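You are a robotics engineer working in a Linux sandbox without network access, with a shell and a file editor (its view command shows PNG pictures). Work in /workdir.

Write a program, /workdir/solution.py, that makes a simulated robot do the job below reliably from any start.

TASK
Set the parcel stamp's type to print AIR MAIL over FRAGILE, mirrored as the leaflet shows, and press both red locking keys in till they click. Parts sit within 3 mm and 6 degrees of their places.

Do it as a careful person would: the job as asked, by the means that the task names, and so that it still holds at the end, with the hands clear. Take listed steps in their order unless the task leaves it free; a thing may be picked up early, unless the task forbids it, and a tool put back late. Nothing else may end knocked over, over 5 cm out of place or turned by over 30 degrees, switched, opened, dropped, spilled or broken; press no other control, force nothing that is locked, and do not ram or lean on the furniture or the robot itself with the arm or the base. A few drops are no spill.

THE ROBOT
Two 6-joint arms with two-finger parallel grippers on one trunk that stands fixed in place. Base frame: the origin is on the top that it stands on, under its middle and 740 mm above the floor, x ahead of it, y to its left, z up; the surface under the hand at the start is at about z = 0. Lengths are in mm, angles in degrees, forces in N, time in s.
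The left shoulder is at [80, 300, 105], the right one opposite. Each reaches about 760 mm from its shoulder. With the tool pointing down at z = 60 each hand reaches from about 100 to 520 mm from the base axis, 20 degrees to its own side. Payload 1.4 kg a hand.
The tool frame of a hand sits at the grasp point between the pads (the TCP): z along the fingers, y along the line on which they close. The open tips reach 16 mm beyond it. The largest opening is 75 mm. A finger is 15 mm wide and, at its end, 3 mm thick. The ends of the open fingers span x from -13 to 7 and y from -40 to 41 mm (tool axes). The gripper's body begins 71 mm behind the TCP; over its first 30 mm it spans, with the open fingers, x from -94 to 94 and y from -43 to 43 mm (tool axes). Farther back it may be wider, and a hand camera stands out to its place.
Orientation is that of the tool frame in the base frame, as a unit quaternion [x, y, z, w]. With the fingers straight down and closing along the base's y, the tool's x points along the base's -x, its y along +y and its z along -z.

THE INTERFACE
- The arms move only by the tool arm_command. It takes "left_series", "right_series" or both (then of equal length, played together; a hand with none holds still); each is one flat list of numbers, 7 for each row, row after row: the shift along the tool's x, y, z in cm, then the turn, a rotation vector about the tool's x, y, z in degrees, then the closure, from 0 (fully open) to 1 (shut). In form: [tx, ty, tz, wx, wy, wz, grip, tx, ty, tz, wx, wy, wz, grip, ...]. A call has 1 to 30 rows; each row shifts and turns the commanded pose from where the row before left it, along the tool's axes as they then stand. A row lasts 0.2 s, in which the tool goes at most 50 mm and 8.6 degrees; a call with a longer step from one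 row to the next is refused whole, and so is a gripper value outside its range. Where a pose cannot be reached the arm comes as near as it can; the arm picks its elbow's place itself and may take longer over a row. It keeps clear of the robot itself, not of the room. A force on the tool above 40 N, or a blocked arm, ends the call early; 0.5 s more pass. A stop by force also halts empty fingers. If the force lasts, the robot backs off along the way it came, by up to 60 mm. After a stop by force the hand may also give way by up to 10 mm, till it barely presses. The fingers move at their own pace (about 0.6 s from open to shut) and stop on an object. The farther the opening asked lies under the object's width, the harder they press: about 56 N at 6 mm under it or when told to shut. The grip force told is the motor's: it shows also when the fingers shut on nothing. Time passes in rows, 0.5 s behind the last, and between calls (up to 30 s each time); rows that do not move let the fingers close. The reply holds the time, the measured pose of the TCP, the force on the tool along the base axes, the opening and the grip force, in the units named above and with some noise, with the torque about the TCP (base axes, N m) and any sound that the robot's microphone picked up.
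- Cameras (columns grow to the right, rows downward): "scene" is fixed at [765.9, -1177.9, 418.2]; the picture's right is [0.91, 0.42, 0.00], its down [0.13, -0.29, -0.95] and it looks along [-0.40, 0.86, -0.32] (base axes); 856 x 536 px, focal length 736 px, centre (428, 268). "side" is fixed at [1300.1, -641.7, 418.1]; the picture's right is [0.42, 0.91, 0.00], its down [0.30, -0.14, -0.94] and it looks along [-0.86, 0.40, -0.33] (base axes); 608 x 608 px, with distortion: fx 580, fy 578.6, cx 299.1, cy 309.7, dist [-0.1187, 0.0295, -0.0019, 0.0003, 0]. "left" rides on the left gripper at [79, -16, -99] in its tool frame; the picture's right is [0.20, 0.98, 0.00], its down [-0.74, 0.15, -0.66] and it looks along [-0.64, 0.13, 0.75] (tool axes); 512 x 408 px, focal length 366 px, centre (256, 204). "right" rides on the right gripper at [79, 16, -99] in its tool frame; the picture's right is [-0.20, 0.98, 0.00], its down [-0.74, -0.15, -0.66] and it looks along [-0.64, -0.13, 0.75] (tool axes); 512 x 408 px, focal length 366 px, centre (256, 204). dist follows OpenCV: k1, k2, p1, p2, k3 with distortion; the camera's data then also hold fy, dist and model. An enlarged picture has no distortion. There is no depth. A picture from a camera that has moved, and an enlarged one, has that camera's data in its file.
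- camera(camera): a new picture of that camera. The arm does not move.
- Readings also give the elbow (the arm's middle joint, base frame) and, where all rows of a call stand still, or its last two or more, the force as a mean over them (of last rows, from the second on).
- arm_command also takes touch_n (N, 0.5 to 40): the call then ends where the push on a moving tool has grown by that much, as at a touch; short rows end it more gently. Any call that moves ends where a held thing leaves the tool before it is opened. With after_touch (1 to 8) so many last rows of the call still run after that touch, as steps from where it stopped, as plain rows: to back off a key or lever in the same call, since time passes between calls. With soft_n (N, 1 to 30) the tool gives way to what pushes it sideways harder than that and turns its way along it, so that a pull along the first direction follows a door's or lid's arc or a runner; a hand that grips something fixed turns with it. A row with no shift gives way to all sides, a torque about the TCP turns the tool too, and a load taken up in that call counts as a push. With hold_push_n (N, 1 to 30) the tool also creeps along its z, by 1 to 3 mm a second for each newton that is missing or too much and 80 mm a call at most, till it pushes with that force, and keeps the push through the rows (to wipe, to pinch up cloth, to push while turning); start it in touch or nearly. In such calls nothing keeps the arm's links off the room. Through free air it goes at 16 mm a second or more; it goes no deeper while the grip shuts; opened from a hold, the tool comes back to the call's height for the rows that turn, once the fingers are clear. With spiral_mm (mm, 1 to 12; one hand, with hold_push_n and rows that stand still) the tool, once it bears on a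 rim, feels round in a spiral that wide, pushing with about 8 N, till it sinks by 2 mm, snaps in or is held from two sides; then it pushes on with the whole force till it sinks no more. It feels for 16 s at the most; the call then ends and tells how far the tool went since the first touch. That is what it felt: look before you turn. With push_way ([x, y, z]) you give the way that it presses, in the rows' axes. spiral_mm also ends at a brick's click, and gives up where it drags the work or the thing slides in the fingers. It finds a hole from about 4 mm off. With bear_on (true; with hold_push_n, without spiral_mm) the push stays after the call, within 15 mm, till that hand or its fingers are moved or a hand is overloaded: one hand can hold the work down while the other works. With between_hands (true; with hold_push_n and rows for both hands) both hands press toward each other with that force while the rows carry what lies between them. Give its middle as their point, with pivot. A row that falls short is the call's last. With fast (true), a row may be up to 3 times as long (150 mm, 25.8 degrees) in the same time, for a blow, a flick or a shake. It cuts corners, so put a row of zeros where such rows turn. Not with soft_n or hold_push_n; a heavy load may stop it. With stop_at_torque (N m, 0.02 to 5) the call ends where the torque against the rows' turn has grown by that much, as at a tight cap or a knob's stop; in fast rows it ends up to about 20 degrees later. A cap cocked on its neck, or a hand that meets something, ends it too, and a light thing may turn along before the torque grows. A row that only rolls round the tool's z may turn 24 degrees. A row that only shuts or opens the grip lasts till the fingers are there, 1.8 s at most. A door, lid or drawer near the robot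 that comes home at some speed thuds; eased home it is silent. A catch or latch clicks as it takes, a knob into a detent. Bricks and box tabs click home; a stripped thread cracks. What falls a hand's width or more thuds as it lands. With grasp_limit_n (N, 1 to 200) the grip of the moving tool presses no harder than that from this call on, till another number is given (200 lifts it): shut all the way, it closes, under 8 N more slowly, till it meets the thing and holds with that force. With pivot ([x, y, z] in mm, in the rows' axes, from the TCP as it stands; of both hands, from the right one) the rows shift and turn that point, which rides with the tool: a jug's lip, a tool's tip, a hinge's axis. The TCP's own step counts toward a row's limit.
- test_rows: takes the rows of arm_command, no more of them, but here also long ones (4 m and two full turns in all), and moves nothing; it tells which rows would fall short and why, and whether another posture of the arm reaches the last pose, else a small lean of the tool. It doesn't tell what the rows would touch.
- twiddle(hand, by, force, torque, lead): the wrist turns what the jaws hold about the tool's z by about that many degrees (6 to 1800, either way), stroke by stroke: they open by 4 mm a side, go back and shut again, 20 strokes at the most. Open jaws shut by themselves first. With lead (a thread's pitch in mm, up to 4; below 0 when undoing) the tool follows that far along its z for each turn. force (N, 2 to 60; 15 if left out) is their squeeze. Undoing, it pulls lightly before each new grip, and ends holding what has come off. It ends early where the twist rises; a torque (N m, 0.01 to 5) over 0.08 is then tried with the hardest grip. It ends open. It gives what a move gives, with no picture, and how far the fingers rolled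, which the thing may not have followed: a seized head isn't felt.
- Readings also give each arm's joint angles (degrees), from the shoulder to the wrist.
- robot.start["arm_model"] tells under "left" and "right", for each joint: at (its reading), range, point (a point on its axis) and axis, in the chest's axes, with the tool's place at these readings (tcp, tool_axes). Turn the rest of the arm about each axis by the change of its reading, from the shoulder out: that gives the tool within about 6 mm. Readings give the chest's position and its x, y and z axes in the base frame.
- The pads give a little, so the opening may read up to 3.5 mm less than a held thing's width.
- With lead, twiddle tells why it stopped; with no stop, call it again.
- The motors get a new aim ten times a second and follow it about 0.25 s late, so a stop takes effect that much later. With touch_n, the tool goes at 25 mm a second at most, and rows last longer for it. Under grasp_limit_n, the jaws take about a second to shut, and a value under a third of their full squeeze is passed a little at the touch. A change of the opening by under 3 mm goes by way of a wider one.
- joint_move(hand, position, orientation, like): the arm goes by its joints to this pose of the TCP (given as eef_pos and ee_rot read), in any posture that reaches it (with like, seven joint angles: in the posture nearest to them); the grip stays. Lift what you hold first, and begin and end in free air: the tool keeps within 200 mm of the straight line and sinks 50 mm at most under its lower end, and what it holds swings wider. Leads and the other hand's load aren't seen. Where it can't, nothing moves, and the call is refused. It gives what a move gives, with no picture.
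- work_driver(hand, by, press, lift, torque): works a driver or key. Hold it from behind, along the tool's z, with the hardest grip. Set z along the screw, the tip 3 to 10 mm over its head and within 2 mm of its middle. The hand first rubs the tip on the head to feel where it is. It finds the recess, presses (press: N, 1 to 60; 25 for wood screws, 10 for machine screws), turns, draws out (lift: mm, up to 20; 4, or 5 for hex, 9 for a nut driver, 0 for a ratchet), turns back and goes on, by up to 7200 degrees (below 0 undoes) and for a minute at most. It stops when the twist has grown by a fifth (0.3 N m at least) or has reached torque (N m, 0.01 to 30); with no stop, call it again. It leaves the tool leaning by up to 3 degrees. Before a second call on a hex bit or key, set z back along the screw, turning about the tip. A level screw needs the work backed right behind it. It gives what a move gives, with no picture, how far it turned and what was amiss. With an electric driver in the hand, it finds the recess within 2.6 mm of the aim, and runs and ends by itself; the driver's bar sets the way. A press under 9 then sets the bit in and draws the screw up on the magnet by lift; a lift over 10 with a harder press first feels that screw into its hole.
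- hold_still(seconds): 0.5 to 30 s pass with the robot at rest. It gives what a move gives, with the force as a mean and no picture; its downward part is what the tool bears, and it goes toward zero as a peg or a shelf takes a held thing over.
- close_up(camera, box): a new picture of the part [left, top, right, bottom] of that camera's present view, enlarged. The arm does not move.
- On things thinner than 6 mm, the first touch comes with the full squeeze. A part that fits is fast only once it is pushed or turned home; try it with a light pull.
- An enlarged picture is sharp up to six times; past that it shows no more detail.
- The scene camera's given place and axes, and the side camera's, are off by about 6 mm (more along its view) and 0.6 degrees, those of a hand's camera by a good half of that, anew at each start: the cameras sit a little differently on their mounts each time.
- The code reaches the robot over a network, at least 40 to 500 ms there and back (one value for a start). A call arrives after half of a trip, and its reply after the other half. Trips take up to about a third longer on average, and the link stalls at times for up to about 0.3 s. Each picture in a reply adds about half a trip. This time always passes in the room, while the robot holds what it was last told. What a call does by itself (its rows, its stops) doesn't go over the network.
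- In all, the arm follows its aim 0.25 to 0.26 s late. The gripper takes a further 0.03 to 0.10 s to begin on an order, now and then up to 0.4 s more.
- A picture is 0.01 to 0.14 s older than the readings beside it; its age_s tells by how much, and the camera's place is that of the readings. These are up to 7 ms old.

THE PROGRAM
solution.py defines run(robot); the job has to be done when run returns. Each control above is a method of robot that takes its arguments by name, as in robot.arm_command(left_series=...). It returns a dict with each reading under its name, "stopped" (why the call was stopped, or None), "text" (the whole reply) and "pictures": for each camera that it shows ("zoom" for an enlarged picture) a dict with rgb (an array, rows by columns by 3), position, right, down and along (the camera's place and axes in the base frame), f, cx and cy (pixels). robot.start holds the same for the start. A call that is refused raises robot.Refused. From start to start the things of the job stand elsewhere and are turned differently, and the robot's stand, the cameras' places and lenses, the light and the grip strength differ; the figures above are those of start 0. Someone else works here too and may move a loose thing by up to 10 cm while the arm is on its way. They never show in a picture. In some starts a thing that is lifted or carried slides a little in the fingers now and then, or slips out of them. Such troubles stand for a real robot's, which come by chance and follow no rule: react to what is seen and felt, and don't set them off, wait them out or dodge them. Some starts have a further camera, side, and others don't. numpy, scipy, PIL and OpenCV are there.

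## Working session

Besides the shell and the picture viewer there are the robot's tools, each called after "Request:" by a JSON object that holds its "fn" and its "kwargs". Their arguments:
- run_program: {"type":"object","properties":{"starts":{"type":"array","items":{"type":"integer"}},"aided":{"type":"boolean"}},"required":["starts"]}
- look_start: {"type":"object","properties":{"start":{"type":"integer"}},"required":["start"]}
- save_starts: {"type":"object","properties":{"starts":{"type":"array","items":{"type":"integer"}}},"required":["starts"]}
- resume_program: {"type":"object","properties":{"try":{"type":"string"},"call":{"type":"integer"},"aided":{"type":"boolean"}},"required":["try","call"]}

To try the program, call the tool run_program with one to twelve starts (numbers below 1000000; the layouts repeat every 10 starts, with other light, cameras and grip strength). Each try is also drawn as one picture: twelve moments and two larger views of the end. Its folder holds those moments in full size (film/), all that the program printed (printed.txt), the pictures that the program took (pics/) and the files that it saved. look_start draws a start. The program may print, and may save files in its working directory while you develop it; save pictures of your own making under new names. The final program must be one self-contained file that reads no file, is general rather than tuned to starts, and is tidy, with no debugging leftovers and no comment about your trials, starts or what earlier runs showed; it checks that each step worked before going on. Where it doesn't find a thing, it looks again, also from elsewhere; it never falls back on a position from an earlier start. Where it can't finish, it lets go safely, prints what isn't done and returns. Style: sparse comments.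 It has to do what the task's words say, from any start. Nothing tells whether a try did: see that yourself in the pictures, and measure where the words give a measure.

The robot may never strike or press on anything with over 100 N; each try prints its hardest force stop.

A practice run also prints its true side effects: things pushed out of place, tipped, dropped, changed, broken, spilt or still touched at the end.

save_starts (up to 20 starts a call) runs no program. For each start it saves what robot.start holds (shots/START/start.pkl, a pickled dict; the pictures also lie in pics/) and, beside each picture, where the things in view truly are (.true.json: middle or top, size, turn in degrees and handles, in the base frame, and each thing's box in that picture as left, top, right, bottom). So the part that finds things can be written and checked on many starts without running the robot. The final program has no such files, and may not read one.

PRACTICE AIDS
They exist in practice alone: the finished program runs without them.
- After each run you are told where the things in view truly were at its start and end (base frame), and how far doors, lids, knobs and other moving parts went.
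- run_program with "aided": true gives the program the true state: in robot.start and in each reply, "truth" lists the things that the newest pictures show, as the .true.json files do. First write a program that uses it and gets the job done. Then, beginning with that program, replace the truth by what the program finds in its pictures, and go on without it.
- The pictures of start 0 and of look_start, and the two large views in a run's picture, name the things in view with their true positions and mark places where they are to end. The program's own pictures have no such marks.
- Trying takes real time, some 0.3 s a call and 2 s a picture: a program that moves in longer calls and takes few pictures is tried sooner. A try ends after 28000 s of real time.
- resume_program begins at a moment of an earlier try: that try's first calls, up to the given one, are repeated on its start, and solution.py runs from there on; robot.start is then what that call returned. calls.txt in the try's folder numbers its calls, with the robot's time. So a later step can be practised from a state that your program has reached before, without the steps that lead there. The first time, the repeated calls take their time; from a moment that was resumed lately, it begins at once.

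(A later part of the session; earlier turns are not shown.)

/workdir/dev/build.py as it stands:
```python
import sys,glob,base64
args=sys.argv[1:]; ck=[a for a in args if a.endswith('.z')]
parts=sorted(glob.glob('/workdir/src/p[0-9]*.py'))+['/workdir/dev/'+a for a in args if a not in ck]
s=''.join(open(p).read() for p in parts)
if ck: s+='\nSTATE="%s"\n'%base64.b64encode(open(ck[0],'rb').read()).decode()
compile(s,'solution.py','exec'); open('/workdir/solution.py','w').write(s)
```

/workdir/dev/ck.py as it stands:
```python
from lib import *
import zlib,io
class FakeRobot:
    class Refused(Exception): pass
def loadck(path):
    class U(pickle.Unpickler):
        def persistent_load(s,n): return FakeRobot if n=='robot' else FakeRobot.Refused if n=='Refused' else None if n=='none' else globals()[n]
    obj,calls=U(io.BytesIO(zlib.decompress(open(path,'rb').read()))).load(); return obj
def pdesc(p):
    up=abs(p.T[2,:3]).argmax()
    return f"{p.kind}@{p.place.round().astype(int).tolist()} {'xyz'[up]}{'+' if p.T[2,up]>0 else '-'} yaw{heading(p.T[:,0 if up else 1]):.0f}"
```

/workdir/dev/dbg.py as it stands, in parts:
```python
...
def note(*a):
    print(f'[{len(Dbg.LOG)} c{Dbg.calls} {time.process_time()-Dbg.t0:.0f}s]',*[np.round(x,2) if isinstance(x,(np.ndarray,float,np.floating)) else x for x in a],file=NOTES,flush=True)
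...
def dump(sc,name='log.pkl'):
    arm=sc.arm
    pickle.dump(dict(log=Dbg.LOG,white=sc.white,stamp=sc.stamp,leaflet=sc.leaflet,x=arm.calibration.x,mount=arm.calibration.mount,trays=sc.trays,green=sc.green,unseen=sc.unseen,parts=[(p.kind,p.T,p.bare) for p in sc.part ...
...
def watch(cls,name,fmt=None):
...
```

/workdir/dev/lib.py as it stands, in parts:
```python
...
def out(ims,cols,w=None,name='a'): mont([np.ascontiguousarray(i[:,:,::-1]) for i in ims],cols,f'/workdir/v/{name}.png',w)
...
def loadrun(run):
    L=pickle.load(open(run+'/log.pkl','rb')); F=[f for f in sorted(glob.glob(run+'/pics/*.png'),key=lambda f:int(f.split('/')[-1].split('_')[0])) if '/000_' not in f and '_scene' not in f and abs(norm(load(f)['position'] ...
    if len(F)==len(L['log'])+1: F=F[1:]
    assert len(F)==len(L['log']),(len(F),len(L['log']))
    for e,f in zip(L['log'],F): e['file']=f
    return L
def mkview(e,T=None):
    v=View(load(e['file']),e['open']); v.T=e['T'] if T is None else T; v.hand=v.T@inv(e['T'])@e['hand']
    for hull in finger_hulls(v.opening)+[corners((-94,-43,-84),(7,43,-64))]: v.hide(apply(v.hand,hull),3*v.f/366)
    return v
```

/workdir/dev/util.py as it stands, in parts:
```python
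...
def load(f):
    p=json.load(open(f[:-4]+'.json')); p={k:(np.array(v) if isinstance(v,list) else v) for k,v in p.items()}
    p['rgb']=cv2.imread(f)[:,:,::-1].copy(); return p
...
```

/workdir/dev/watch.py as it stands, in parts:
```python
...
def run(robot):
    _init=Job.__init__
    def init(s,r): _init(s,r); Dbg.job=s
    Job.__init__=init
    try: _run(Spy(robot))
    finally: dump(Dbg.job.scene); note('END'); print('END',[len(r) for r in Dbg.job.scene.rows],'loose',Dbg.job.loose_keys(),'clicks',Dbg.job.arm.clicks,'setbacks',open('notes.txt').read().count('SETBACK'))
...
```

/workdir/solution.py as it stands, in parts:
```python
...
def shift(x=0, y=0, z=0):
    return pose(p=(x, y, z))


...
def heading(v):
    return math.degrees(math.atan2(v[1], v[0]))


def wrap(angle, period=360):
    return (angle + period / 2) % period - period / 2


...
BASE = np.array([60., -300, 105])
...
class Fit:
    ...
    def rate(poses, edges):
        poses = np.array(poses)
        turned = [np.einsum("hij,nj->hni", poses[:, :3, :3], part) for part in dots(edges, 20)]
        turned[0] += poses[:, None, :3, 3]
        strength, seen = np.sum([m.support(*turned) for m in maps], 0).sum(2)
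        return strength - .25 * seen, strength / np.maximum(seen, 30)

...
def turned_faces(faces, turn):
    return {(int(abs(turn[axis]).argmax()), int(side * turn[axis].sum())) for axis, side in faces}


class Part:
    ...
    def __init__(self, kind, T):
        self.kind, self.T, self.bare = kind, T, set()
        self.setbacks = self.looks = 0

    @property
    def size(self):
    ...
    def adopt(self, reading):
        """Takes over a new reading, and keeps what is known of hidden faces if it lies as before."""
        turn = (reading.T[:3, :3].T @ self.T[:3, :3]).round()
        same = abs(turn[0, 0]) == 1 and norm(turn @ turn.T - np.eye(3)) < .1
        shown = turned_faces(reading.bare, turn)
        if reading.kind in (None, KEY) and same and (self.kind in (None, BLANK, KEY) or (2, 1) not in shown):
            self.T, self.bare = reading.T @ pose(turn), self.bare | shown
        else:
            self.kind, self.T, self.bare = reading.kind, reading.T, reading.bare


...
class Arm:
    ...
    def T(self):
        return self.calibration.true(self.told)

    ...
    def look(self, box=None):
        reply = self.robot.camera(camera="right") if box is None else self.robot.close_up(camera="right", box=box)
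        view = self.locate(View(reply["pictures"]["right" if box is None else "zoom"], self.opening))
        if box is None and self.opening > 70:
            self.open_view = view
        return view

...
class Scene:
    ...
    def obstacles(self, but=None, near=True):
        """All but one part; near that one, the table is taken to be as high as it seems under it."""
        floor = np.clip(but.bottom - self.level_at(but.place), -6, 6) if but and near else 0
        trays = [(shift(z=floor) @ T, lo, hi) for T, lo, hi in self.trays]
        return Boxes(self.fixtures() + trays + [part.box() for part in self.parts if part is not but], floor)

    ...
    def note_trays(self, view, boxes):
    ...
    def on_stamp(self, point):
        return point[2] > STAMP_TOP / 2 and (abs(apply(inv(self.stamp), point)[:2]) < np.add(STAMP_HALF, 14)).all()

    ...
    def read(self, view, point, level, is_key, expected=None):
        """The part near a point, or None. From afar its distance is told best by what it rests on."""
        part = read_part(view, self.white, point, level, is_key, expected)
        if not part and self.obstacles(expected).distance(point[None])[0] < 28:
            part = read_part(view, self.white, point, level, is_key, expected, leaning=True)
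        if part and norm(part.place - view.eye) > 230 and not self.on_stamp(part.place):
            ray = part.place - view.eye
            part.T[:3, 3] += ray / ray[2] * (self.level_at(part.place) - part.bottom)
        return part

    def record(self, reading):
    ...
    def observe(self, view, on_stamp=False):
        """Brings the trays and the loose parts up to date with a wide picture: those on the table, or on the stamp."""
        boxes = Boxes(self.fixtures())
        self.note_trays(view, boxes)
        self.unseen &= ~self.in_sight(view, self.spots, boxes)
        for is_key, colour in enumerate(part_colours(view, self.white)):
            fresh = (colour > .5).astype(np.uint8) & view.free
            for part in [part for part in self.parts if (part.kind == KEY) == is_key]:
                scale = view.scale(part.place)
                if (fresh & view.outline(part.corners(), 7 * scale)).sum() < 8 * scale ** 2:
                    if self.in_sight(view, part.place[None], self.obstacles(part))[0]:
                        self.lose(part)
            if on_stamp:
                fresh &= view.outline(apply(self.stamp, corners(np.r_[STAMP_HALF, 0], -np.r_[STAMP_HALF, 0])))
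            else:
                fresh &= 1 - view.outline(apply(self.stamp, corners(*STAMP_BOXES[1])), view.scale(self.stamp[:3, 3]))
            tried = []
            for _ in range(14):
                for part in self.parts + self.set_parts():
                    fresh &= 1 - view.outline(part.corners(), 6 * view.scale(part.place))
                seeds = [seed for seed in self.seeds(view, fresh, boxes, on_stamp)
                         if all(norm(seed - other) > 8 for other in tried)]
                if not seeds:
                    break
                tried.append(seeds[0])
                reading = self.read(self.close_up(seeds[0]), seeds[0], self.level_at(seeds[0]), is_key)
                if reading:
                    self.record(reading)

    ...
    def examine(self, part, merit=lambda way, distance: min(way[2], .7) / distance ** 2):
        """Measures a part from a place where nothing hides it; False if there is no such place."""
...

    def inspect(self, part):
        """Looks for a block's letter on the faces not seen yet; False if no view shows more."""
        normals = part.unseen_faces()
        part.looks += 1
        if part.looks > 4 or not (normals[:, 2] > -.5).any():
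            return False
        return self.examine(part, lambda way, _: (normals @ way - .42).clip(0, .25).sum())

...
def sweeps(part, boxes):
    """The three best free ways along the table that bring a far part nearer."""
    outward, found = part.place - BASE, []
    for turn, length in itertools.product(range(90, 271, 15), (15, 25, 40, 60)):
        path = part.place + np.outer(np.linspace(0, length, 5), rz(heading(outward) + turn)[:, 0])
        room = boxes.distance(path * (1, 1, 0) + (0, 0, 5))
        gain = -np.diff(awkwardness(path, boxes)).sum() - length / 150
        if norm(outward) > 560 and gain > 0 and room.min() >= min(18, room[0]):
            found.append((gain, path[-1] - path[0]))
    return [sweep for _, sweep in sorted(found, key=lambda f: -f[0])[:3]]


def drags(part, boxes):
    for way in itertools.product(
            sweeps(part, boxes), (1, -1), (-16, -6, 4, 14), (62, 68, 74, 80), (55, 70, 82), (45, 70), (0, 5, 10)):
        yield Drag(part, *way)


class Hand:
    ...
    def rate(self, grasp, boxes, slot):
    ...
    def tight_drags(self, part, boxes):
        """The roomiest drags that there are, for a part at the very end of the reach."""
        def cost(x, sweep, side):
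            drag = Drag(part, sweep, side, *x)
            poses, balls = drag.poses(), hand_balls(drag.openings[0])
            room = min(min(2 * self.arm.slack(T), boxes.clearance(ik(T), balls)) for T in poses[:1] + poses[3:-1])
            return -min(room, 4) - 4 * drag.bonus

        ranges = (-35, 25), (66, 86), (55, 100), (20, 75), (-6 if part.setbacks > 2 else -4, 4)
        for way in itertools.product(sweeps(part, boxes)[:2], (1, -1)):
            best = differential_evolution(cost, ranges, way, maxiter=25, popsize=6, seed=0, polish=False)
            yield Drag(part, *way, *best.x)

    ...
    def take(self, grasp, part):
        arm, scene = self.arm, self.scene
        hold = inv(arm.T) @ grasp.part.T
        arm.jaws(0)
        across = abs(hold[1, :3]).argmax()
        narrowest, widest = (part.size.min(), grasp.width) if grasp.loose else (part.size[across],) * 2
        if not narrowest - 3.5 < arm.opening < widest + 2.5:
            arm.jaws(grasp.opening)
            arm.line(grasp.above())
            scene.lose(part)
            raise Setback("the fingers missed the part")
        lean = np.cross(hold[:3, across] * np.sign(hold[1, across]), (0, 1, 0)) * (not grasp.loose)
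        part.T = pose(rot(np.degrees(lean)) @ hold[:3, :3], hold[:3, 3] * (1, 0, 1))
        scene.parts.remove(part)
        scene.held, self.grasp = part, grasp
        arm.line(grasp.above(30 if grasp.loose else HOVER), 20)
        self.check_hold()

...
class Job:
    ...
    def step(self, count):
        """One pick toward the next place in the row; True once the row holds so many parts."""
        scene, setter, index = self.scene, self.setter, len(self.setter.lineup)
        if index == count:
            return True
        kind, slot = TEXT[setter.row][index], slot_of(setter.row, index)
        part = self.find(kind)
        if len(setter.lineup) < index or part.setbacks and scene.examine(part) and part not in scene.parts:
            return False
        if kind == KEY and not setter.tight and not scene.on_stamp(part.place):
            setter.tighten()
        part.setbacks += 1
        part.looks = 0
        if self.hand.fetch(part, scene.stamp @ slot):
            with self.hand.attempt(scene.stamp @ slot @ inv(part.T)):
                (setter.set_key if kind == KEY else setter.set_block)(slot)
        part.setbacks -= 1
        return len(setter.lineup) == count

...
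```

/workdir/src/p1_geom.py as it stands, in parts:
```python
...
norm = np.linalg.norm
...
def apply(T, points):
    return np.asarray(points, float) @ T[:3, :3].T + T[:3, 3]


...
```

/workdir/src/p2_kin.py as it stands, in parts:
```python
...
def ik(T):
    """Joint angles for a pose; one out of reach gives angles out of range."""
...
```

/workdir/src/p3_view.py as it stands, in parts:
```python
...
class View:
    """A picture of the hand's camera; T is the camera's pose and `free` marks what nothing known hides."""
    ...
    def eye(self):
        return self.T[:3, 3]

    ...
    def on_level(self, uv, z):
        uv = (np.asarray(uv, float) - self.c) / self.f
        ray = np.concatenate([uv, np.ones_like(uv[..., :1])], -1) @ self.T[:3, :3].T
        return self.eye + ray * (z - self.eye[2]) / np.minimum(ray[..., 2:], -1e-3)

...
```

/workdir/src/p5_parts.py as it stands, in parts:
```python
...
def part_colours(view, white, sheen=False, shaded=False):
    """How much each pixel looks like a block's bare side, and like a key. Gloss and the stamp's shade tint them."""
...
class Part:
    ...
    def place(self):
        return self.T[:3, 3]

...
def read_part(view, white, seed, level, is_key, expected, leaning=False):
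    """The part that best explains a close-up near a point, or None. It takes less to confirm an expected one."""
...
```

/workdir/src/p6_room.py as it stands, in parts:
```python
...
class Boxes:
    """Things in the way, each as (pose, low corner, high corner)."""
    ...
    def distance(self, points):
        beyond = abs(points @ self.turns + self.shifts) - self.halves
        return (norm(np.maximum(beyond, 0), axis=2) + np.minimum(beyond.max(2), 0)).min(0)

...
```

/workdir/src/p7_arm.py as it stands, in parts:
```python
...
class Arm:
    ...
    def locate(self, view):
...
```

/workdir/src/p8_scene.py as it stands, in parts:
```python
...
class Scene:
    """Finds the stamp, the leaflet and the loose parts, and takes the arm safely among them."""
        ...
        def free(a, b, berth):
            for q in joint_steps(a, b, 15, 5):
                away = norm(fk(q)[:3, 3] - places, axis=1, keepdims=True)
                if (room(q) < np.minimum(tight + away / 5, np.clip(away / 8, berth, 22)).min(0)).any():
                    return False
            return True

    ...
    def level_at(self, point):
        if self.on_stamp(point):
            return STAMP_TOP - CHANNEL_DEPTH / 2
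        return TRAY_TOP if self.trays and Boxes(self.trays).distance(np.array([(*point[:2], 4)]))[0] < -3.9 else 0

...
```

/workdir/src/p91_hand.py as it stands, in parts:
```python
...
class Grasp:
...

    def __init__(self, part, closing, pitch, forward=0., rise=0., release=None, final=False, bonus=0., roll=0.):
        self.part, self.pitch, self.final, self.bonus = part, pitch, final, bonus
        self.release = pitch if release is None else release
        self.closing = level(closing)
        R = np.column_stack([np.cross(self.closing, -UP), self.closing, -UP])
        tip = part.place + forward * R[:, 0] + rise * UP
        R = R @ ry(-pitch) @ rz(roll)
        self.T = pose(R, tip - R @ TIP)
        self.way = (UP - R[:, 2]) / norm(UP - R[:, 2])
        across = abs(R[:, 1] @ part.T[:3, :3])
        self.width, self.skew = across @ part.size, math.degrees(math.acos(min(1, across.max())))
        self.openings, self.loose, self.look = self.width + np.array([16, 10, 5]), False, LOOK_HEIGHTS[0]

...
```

```bash
cd /workdir; for s in 1022 1012; do echo "== $s"; grep -vE "TEXT|close_in|inspect|survey|  line" runs/055_start$s/notes.txt | sed -n '/FAR/,$p' | sed -E 's/^\[([0-9]+) c[0-9]+ [0-9]+s\]/\1/; s/final=False //; s/ z\+ yaw-?[0-9]+//g' | cut -c1-200 | head -28; done; for s in 1002 1032; do grep -m1 DRAGAT runs/055_start$s/notes.txt | cut -c1-220; grep -m3 "plan" runs/055_start$s/notes.txt | cut -c1-150; done
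```

```text
== 1022
71 FAR None@[790, -526, 11]
71 plan None rank3 b1.00 p80>80 o70 e0.5 look16 DRAG -120 L60 turn-6 [-18.  80.  29.  -9.  96.  56.]
72 reread True R@[783, -528, 17] 6.2
73 !! SETBACK the part is not where it was
73 recover None
73 plan None rank1 b0.00 p52>37 o36 e2.0 look24
74 reread True None@[687, -503, 21] y+ yaw19 8.7
75 plan None rank1 b0.00 p56>41 o41 e1.9 look16
76 reread True None@[695, -498, 21] y+ yaw43 11.0
77 reread True P@[725, -461, 24] 13.3
78 plan None rank1 b0.00 p52>37 o32 e1.7 look16
79 reread False None@[695, -498, 21] y+ yaw43 11.0
79 lose None@[695, -498, 21] y+ yaw43
81 !! SETBACK the part is not where it was
81 recover None
87 END
== 1012
67 FAR R@[790, -526, 11]
67 plan R rank3 b1.00 p80>80 o70 e0.5 look16 DRAG -120 L60 turn-6 [-18.  80.  29.  -9.  96.  56.]
68 reread True R@[785, -527, 16] 5.6
69 plan R rank3 b1.00 p80>80 o70 e0.6 look16 DRAG -135 L60 turn4 [-20.  79.  29.  -8.  83.  54.]
70 reread True R@[788, -526, 16] 5.5
70 DRAGAT R@[788, -526, 16] spares ['T@[648, -469, 20]', 'Y@[689, -497, 20]', 'P@[729, -458, 20]'] tip-part [ 9.9 -2.1 19.6] [('letter r ', [762.0, -519.0, 12.0])]
70 drag R@[735, -554, 16] r 721
70 plan R rank3 b1.00 p74>74 o70 e2.0 look16 DRAG -135 L60 turn4 [-24.  64.  53. -11.  83.  53.]
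71 reread True R@[744, -552, 16] 5.7
72 plan R rank3 b1.00 p74>74 o45 e2.0 look16 DRAG -135 L60 turn-6 [-21.  66.  53. -12.  95.  56.]
73 reread True R@[744, -555, 15] 4.7
73 DRAGAT R@[744, -555, 15] spares ['T@[648, -469, 20]', 'Y@[689, -497, 20]', 'P@[729, -458, 20]'] tip-part [ 9.9 -6.  17.6] [('letter r ', [721.0, -547.0, 12.0])]
73 drag R@[689, -580, 15] r 689
73 plan R rank2 b-1.19 p53>53 o38 e1.8 look16 LOOSE skew18 [-25.  65.  40.  22.  93.  27.] [-140.    0.]
74 reread False R@[689, -580, 15] 4.7
74 lose R@[689, -580, 15]
76 !! SETBACK the part is not where it was
76 recover None
76 plan None rank3 b1.00 p68>68 o45 e2.0 look16 DRAG -135 L40 turn-6 [-22.  68.  43.   0.  94.  57.]
77 reread True None@[739, -551, 14] x- yaw-46 5.5
79 plan None rank3 b1.00 p68>68 o45 e2.0 look16 DRAG -135 L40 turn-6 [-21.  68.  45.  -0.  94.  57.]
80 reread True None@[739, -553, 14] x- yaw-47 5.7
80 DRAGAT None@[739, -553, 14] x- yaw-47 spares ['T@[648, -469, 20]', 'Y@[689, -497, 20]', 'P@[729, -458, 20]'] tip-part [ 9.7 -4.6 11.3] [('letter r ', [716.0, -548.0, 8.0])]
80 drag None@[703, -569, 14] x- yaw-47 r 697
80 plan None rank2 b-1.45 p53>53 o41 e1.0 look32 LOOSE skew19 [-22.  68.  36.  24.  98.  30.] [-135.  -36.]
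81 reread True None@[715, -567, 13] x- yaw-49 4.6
82 plan None rank3 b1.00 p68>68 o70 e2.0 look16 DRAG -105 L60 turn14 [-29.  69.  41.   3.  71.  62.]
83 reread True None@[712, -567, 14] x- yaw-49 5.9
[71 c174 27s] DRAGAT R@[784, -527, 13] z+ yaw50 spares ['T@[647, -465, 20] z+ yaw-46', 'Y@[680, -499, 20] z+ yaw-46', 'P@[720, -460, 20] z+ yaw-46'] tip-part [ 9.5 -4.5 15.5] [('letter r ', [763.0, -520.0, 12.0])]
[68 c159 23s] plan R rank3 final=False b1.00 p80>80 o70 e1.1 look16 DRAG -120 L60 turn-6 [-17.  77.  35. -12.  96.  56.]
[70 c165 26s] plan R rank3 final=False b1.00 p80>80 o70 e1.0 look16 DRAG -120 L60 turn-6 [-18.  75.  37. -13.  96.  56.]
[71 c178 32s] plan R rank3 final=False b1.00 p74>74 o70 e2.0 look16 DRAG -150 L60 turn-6 [-22.  67.  48.  -9.  95.  57.]
[71 c174 24s] DRAGAT R@[784, -523, 15] z+ yaw50 spares ['T@[652, -467, 20] z+ yaw-46', 'Y@[684, -499, 20] z+ yaw-45', 'P@[724, -460, 20] z+ yaw-45'] tip-part [10.9 -2.4 15.2] [('letter r ', [763.0, -520.0, 12.0])]
[68 c157 21s] plan R rank3 final=False b1.00 p80>80 o70 e0.7 look16 DRAG -135 L60 turn4 [-20.  79.  31.  -9.  83.  54.]
[70 c164 23s] plan R rank3 final=False b1.00 p80>80 o70 e1.0 look16 DRAG -135 L60 turn4 [-20.  76.  35. -11.  83.  54.]
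[71 c178 33s] plan R rank3 final=False b1.00 p74>74 o70 e2.0 look16 DRAG -120 L60 turn4 [-24.  63.  55. -13.  83.  53.]
```

```bash
cd /workdir/dev; cat > t_132.py <<'E'
from ck import *
j=loadck(glob.glob('../runs/055_start132/ck*')[0]); sc=j.scene; arm=sc.arm; cal=arm.calibration
print(cal.x)
d='../runs/054_start132/pics/'
for n,op in (('686_zoom',75),('691_zoom',75),('696_zoom',70),('702_zoom',70),('715_zoom',75),('719_zoom',75),('720_zoom',75),('723_zoom',75),('727_zoom',75),('730_zoom',75)):
    v=arm.locate(View(load(d+n+'.png'),op))
    mid=v.on_level(np.array(v.free.shape[::-1])/2,14)
    print(n,'q',ik(v.hand).round(),'eye',v.eye.round(),'centre',mid.round(),end=' ')
    for lev in (0,9):
        r=read_part(v,sc.white,v.on_level(np.array(v.free.shape[::-1])/2,lev+12),lev,False,None)
        print(pdesc(r) if r else None,end=' | ')
    print('tips',[apply(v.hand,(7,-(o/2+3),16)).round() for o in (45,70)] if n in('696_zoom','702_zoom') else '')
E
python3 t_132.py; cat ../runs/054_start132/pics/702_zoom.json | head -c 600
```

```text
[-0.45 -0.13 -4.14  0.47 -2.04 -0.31 -0.76  0.41 -1.92 -2.31  2.89]
686_zoom q [  3.  11.  93.  57. 109.  45.] eye [ 362. -216.  174.] centre [ 550. -435.   14.] None | None | tips 
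691_zoom q [-24.  30.  66.  39.  74.  47.] eye [ 500. -369.  232.] centre [ 784. -524.   14.] R@[788, -526, 12] z+ yaw51 | R@[787, -526, 13] z+ yaw51 | tips 
696_zoom q [-25.  67.  45. -12.  68.  52.] eye [ 657. -437.   88.] centre [ 841. -558.   14.] None | None@[786, -527, 15] z+ yaw58 | tips [array([ 765., -523.,   77.]), array([ 763., -530.,   67.])]
702_zoom q [-23.  75.  34.  -8.  70.  52.] eye [ 675. -433.   69.] centre [ 823. -551.   14.] None@[814, -547, 5] z+ yaw141 | None@[789, -526, 16] z+ yaw50 | tips [array([ 781., -520.,   58.]), array([ 779., -527.,   48.])]
715_zoom q [-31.  26.  95.   5.  68.  87.] eye [ 524. -410.  219.] centre [ 732. -540.   14.] None | None | tips 
719_zoom q [-25.  -5. 112.  18.  67.  95.] eye [ 426. -320.  323.] centre [ 677. -517.   14.] Y@[679, -503, 20] z+ yaw-48 | Y@[678, -502, 21] z+ yaw-48 | tips 
720_zoom q [-25.  -5. 112.  18.  67.  95.] eye [ 426. -320.  323.] centre [ 790. -524.   14.] R@[800, -529, 9] z+ yaw54 | R@[796, -526, 13] z+ yaw55 | tips 
723_zoom q [-29.  25.  90.  11.  65.  87.] eye [ 523. -393.  255.] centre [ 796. -526.   14.] R@[797, -531, 11] z+ yaw54 | R@[796, -531, 13] z+ yaw54 | tips 
727_zoom q [-28.  23.  92.  10.  65.  79.] eye [ 511. -382.  239.] centre [ 795. -529.   14.] R@[799, -528, 12] z+ yaw54 | R@[798, -527, 13] z+ yaw54 | tips 
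730_zoom q [-32.  27.  87.  13.  58.  70.] eye [ 497. -409.  229.] centre [ 797. -526.   14.] R@[796, -529, 13] z+ yaw54 | R@[795, -529, 14] z+ yaw55 | tips 
{"position": [665.7, -426.5, 64.3], "right": [0.2494, 0.3177, 0.9149], "down": [-0.6034, -0.6879, 0.4034], "along": [0.7574, -0.6527, 0.0201], "f": 759.4, "cx": 531.5, "cy": 363.4, "age_s": 0.038}
```

```bash
cd /workdir/dev; cat > t_lev.py <<'E'
from ck import *
from multiprocessing import Pool
def one(run):
    try: L=loadrun(run)
    except AssertionError: return []
    j=loadck(glob.glob(run+'/ck*')[0]); sc=j.scene; n=int(glob.glob(run+'/ck*')[0][-6:-2]); out=[]
    if not sc.trays: return []
    B=Boxes([(T,np.array(lo)-(0,0,100),np.array(hi)+(0,0,100)) for T,lo,hi in sc.trays])
    for e in L['log']:
        if 'zoom' not in e['file'] or e['open']<70: continue
        v=mkview(e); mid=v.on_level(np.array(v.free.shape[::-1])/2,16)
        if abs(B.distance(mid[None])[0])>45 or norm(mid-v.eye)<230 or norm(mid-v.eye)>620 or e['call']>n+150: continue
        for key in (False,True):
            if part_colours(v,sc.white)[key].mean()<.01: continue
            r=read_part(v,sc.white,mid,sc.level_at(mid),key,None)
            if r and abs(B.distance(r.place[None])[0])<35: out.append((int(run[-3:])%10,run[-3:],r.kind,r.place.round().astype(int).tolist(),round(r.bottom,1),round(B.distance(r.place[None])[0]),round(norm(r.place-v.eye)),sc.level_at(r.place)))
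    return out
with Pool(2) as P: R=sum(P.map(one,sorted(glob.glob('../runs/05[23]_*'))),[])
pickle.dump(R,open('lev.pkl','wb'))
import collections
G=collections.defaultdict(list)
for r in R: G[(r[0],r[2])].append(r)
for k in sorted(G,key=str): print(k,G[k][0][3],' '.join(f'[b{r[4]} e{r[5]} d{r[6]} L{r[7]}]' for r in G[k][:6]))
E
time python3 t_lev.py
```

```text
(0, 'P') [703, -467, 23] [b12.4 e-32 d520 L9]
(0, 'Y') [665, -508, 17] [b6.2 e-30 d553 L9] [b13.7 e-34 d479 L9]
(1, 'P') [716, -453, 23] [b12.1 e-32 d433 L9] [b7.1 e-30 d534 L9]
(1, 'Y') [678, -492, 21] [b10.5 e-32 d414 L9] [b9.3 e-34 d444 L9]
(1, 'key') [512, -368, 5] [b-5.2 e26 d365 L0]
(2, 'E') [150, 7, 4] [b-6.5 e3 d364 L0]
(2, 'P') [724, -460, 21] [b10.7 e-31 d547 L9] [b13.3 e-30 d505 L9]
(2, 'Y') [685, -499, 21] [b10.8 e-31 d515 L9]
(3, 'P') [626, -532, 20] [b9.7 e-32 d478 L9] [b8.1 e-29 d436 L9]
(3, 'R') [656, -566, 9] [b-1.7 e5 d520 L0] [b0.2 e15 d489 L0]
(3, 'Y') [586, -571, 21] [b10.1 e-33 d426 L9]
(3, 'key') [429, -442, 8] [b-2.3 e32 d386 L0]
(4, 'P') [705, -450, 18] [b7.9 e-29 d550 L9] [b7.4 e-31 d492 L9]
(4, 'R') [531, -365, 13] [b2.9 e6 d400 L0] [b-0.6 e2 d359 L0]
(4, 'Y') [667, -492, 19] [b8.6 e-32 d376 L9] [b9.2 e-34 d467 L9]
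(5, 'M') [499, -461, 7] [b-1.3 e15 d570 L0]
(5, 'P') [709, -470, 18] [b7.1 e-29 d536 L9]
(5, None) [216, -152, 12] [b2.3 e18 d328 L0] [b3.7 e12 d507 L0] [b-3.0 e18 d443 L0] [b8.9 e-29 d533 L9] [b-7.3 e30 d599 L0] [b0.1 e20 d316 L0]
(6, 'M') [585, -293, 10] [b-0.8 e27 d520 L0] [b-1.7 e24 d549 L0]
(6, 'P') [711, -453, 19] [b8.1 e-26 d511 L9] [b11.0 e-25 d471 L9]
(6, 'R') [582, -366, 23] [b10.6 e-22 d384 L9] [b10.6 e-22 d465 L9]
(6, 'Y') [673, -494, 17] [b6.7 e-35 d502 L9] [b8.8 e-28 d480 L9]
(6, None) [168, 35, 10] [b1.6 e19 d365 L0] [b3.5 e19 d375 L0] [b1.3 e20 d423 L0]
(7, 'E') [39, -110, 16] [b6.0 e22 d286 L0] [b2.5 e12 d293 L0]
(7, 'P') [646, -444, 20] [b9.4 e-33 d553 L9]
(7, 'key') [622, -609, 14] [b4.2 e26 d416 L0] [b4.1 e25 d459 L0]
(7, None) [42, -108, 13] [b3.2 e19 d309 L0]
(8, 'P') [324, -664, 20] [b9.7 e-28 d560 L9] [b6.9 e-25 d536 L9] [b3.4 e-14 d596 L9] [b6.6 e-17 d489 L9] [b15.8 e-21 d269 L9]
(8, 'R') [316, -465, 10] [b-1.0 e33 d341 L0]
(8, 'Y') [269, -671, 16] [b5.1 e-27 d567 L9] [b13.8 e-24 d349 L9] [b9.4 e-28 d405 L9]
(8, None) [118, 104, 18] [b8.3 e28 d434 L0] [b7.3 e-27 d496 L9] [b5.5 e25 d474 L0]
(9, 'I') [282, -23, 13] [b2.0 e33 d399 L0] [b2.0 e34 d385 L0]
(9, 'P') [285, -635, 21] [b10.5 e-29 d526 L9] [b8.9 e-33 d470 L9]
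(9, 'Y') [231, -622, 21] [b9.9 e-30 d525 L9] [b10.8 e-35 d375 L9]
(9, 'key') [300, -556, 20] [b9.8 e-33 d470 L9] [b6.6 e-34 d419 L9]
real	0m44.505s
user	1m19.663s
sys	0m1.751s
```

```bash
cd /workdir/dev; cat ed.py; grep -ln "class Part" ../src/*.py; grep -ln "def observe" ../src/*.py; python3 - <<'E'
import glob
def edit(*pairs):
    for old,new in pairs:
        hits=[f for f in glob.glob('/workdir/src/p[0-9]*.py') if old in open(f).read()]
        assert len(hits)==1 and open(hits[0]).read().count(old)==1,(old,hits)
        s=open(hits[0]).read(); open(hits[0],'w').write(s.replace(old,new))
edit(
("""        self.setbacks = self.looks = 0
""","""        self.setbacks = self.looks = 0
        self.seen_from = None  # set if it was last seen from afar
"""),
("""        shown = turned_faces(reading.bare, turn)
""","""        shown, self.seen_from = turned_faces(reading.bare, turn), reading.seen_from
"""),
('''        """The part near a point, or None. From afar its distance is told best by what it rests on."""
''','''        """The part near a point, or None."""
'''),
("""            ray = part.place - view.eye
            part.T[:3, 3] += ray / ray[2] * (self.level_at(part.place) - part.bottom)
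        return part
""",'''            part.seen_from = view.eye
            self.ground(part)
        return part

    def ground(self, part):
        """From afar, a part's distance is told best by what it rests on, as far as the trays are known."""
        if part.seen_from is not None:
            ray = part.place - part.seen_from
            part.T = shift(*ray / ray[2] * (self.level_at(part.place) - part.bottom)) @ part.T
'''),
("""        self.note_trays(view, boxes)
        self.unseen &=""","""        self.note_trays(view, boxes)
        for part in self.parts:
            self.ground(part)
        self.unseen &="""),
('''    def inspect(self, part):
''','''    def examine_around(self, part):
        for other in [other for other in self.parts if 0 < norm(other.place - part.place) < 150]:
            if other in self.parts and self.examine(other) and other not in self.parts:
                self.observe(self.arm.look(), self.on_stamp(other.place))

    def inspect(self, part):
'''),
('''    """The three best free ways along the table that bring a far part nearer."""''',
 '''    """The free ways along the table that bring a far part nearer, the best first."""'''),
("sorted(found, key=lambda f: -f[0])[:3]]","sorted(found, key=lambda f: -f[0])]"),
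("""    for way in itertools.product(
            sweeps(part, boxes), (1, -1), (-16, -6, 4, 14), (62, 68, 74, 80), (55, 70, 82), (45, 70), (0, 5, 10)):
""","""    for way in itertools.product(
            sweeps(part, boxes)[:3], (1, -1), (-16, -6, 4, 14), (62, 68, 74, 80), (55, 70, 82), (45, 70), (0, 5, 10)):
"""),
("""        for way in itertools.product(sweeps(part, boxes)[:2], (1, -1)):
""","""        untried = np.roll(sweeps(part, boxes), -2 * max(0, part.setbacks - 3), 0)
        for way in itertools.product(untried[:2], (1, -1)):
"""),
("""        if len(setter.lineup) < index or part.setbacks and scene.examine(part) and part not in scene.parts:
            return False
""","""        if part.setbacks > 1:
            scene.examine_around(part)
        if part.setbacks and part in scene.parts:
            scene.examine(part)
        if len(setter.lineup) < index or part not in scene.parts:
            return False
"""),
("""        scene.parts.remove(part)
        scene.held, self.grasp = part, grasp
""","""        scene.parts.remove(part)
        scene.held, self.grasp, part.seen_from = part, grasp, None
"""),
)
E
python3 build.py; diff final_054.py ../solution.py; awk 'length>120' ../solution.py
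cat > t_far14.py <<'E'
from ck import *
j=loadck('../runs/053_start122/ck_0153.z'); sc=j.scene; h=j.hand; arm=sc.arm
for p in sc.parts:
    p.seen_from=None
    if p.kind=='Y':
        p.seen_from=np.array([400,-300,270.]); sc.ground(p); print(pdesc(p))
R=max([p for p in sc.parts if p.kind=='R'],key=lambda p:p.place[0]); R.T[:3,3]=(797,-529,10.5)
boxes=sc.obstacles(R); print(len(sweeps(R,boxes)),np.roll([],-2,0)[:2])
print('grid',[(round(d.bonus,1),round(e,1)) for d in drags(R,boxes) for e in [h.rate(d,boxes,None)] if e][:8])
for R.setbacks in (1,4,5,6,7,8):
    t=time.time(); print(R.setbacks,[(round(wrap(heading(d.sweep)-heading(R.place-BASE))),round(norm(d.sweep)),round(d.bonus*10),round(h.rate(d,boxes,None),1)) for d in h.tight_drags(R,boxes)],round(time.time()-t))
E
python3 t_far14.py
```

```text
def edit(p,*pairs):
    import glob
    p=glob.glob('/workdir/src/'+p+'*.py')[0] if '/' not in p and '.' not in p else p
    s=open(p).read()
    for a,b in pairs:
        assert s.count(a)==1,(a,s.count(a)); s=s.replace(a,b)
    open(p,'w').write(s)
../src/p5_parts.py
../src/p8_scene.py
600a601
>         self.seen_from = None  # set if it was last seen from afar
646c647
<         shown = turned_faces(reading.bare, turn)
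---
>         shown, self.seen_from = turned_faces(reading.bare, turn), reading.seen_from
1306c1307
<         """The part near a point, or None. From afar its distance is told best by what it rests on."""
---
>         """The part near a point, or None."""
1311,1312c1312,1313
<             ray = part.place - view.eye
<             part.T[:3, 3] += ray / ray[2] * (self.level_at(part.place) - part.bottom)
---
>             part.seen_from = view.eye
>             self.ground(part)
1314a1316,1321
>     def ground(self, part):
>         """From afar, a part's distance is told best by what it rests on, as far as the trays are known."""
>         if part.seen_from is not None:
>             ray = part.place - part.seen_from
>             part.T = shift(*ray / ray[2] * (self.level_at(part.place) - part.bottom)) @ part.T
> 
1329a1337,1338
>         for part in self.parts:
>             self.ground(part)
1439a1449,1453
>     def examine_around(self, part):
>         for other in [other for other in self.parts if 0 < norm(other.place - part.place) < 150]:
>             if other in self.parts and self.examine(other) and other not in self.parts:
>                 self.observe(self.arm.look(), self.on_stamp(other.place))
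> 
1593c1607
<     """The three best free ways along the table that bring a far part nearer."""
---
>     """The free ways along the table that bring a far part nearer, the best first."""
1601c1615
<     return [sweep for _, sweep in sorted(found, key=lambda f: -f[0])[:3]]
---
>     return [sweep for _, sweep in sorted(found, key=lambda f: -f[0])]
1606c1620
<             sweeps(part, boxes), (1, -1), (-16, -6, 4, 14), (62, 68, 74, 80), (55, 70, 82), (45, 70), (0, 5, 10)):
---
>             sweeps(part, boxes)[:3], (1, -1), (-16, -6, 4, 14), (62, 68, 74, 80), (55, 70, 82), (45, 70), (0, 5, 10)):
1687c1701,1702
<         for way in itertools.product(sweeps(part, boxes)[:2], (1, -1)):
---
>         untried = np.roll(sweeps(part, boxes), -2 * max(0, part.setbacks - 3), 0)
>         for way in itertools.product(untried[:2], (1, -1)):
1859c1874
<         scene.held, self.grasp = part, grasp
---
>         scene.held, self.grasp, part.seen_from = part, grasp, None
2286c2301,2305
<         if len(setter.lineup) < index or part.setbacks and scene.examine(part) and part not in scene.parts:
---
>         if part.setbacks > 1:
>             scene.examine_around(part)
>         if part.setbacks and part in scene.parts:
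>             scene.examine(part)
>         if len(setter.lineup) < index or part not in scene.parts:
Y@[687, -500, 20] z+ yaw-46
29 []
grid []
1 [(-150, 60, -4, np.float64(0.5)), (-150, 60, -4, 0), (-135, 60, 0, np.float64(0.5)), (-135, 60, -2, 0)] 12
4 [(-165, 60, -5, 0), (-165, 60, -6, 0), (-120, 60, 4, np.float64(0.8)), (-120, 60, 2, 0)] 12
5 [(-150, 40, 4, 0), (-150, 40, 1, 0), (-135, 40, 4, 0), (-135, 40, 4, 0)] 12
6 [(-165, 40, 3, 0), (-165, 40, 3, 0), (-120, 40, 3, np.float64(0.9)), (-120, 40, 0, 0)] 12
7 [(-180, 40, -1, 0), (-180, 40, 3, 0), (-150, 25, 1, 0), (-150, 25, -3, 0)] 12
8 [(-135, 25, 2, np.float64(0.5)), (-135, 25, -3, 0), (-165, 25, -6, 0), (-165, 25, -5, 0)] 12
```

```bash
cd /workdir/dev; cp -r ../src src_bak11; cat >> watch.py <<'E'
_gr=Scene.ground
def _g(s,p):
    a=p.place.copy(); _gr(s,p)
    if p in s.parts and norm(p.place-a)>1: note('RELEVEL',pdesc(p),'from',a.round())
Scene.ground=_g
watch(Scene,'examine_around',lambda s,r,p:(pdesc(p),))
E
python3 build.py dbg.py watch.py
```

```text
(no output)
```

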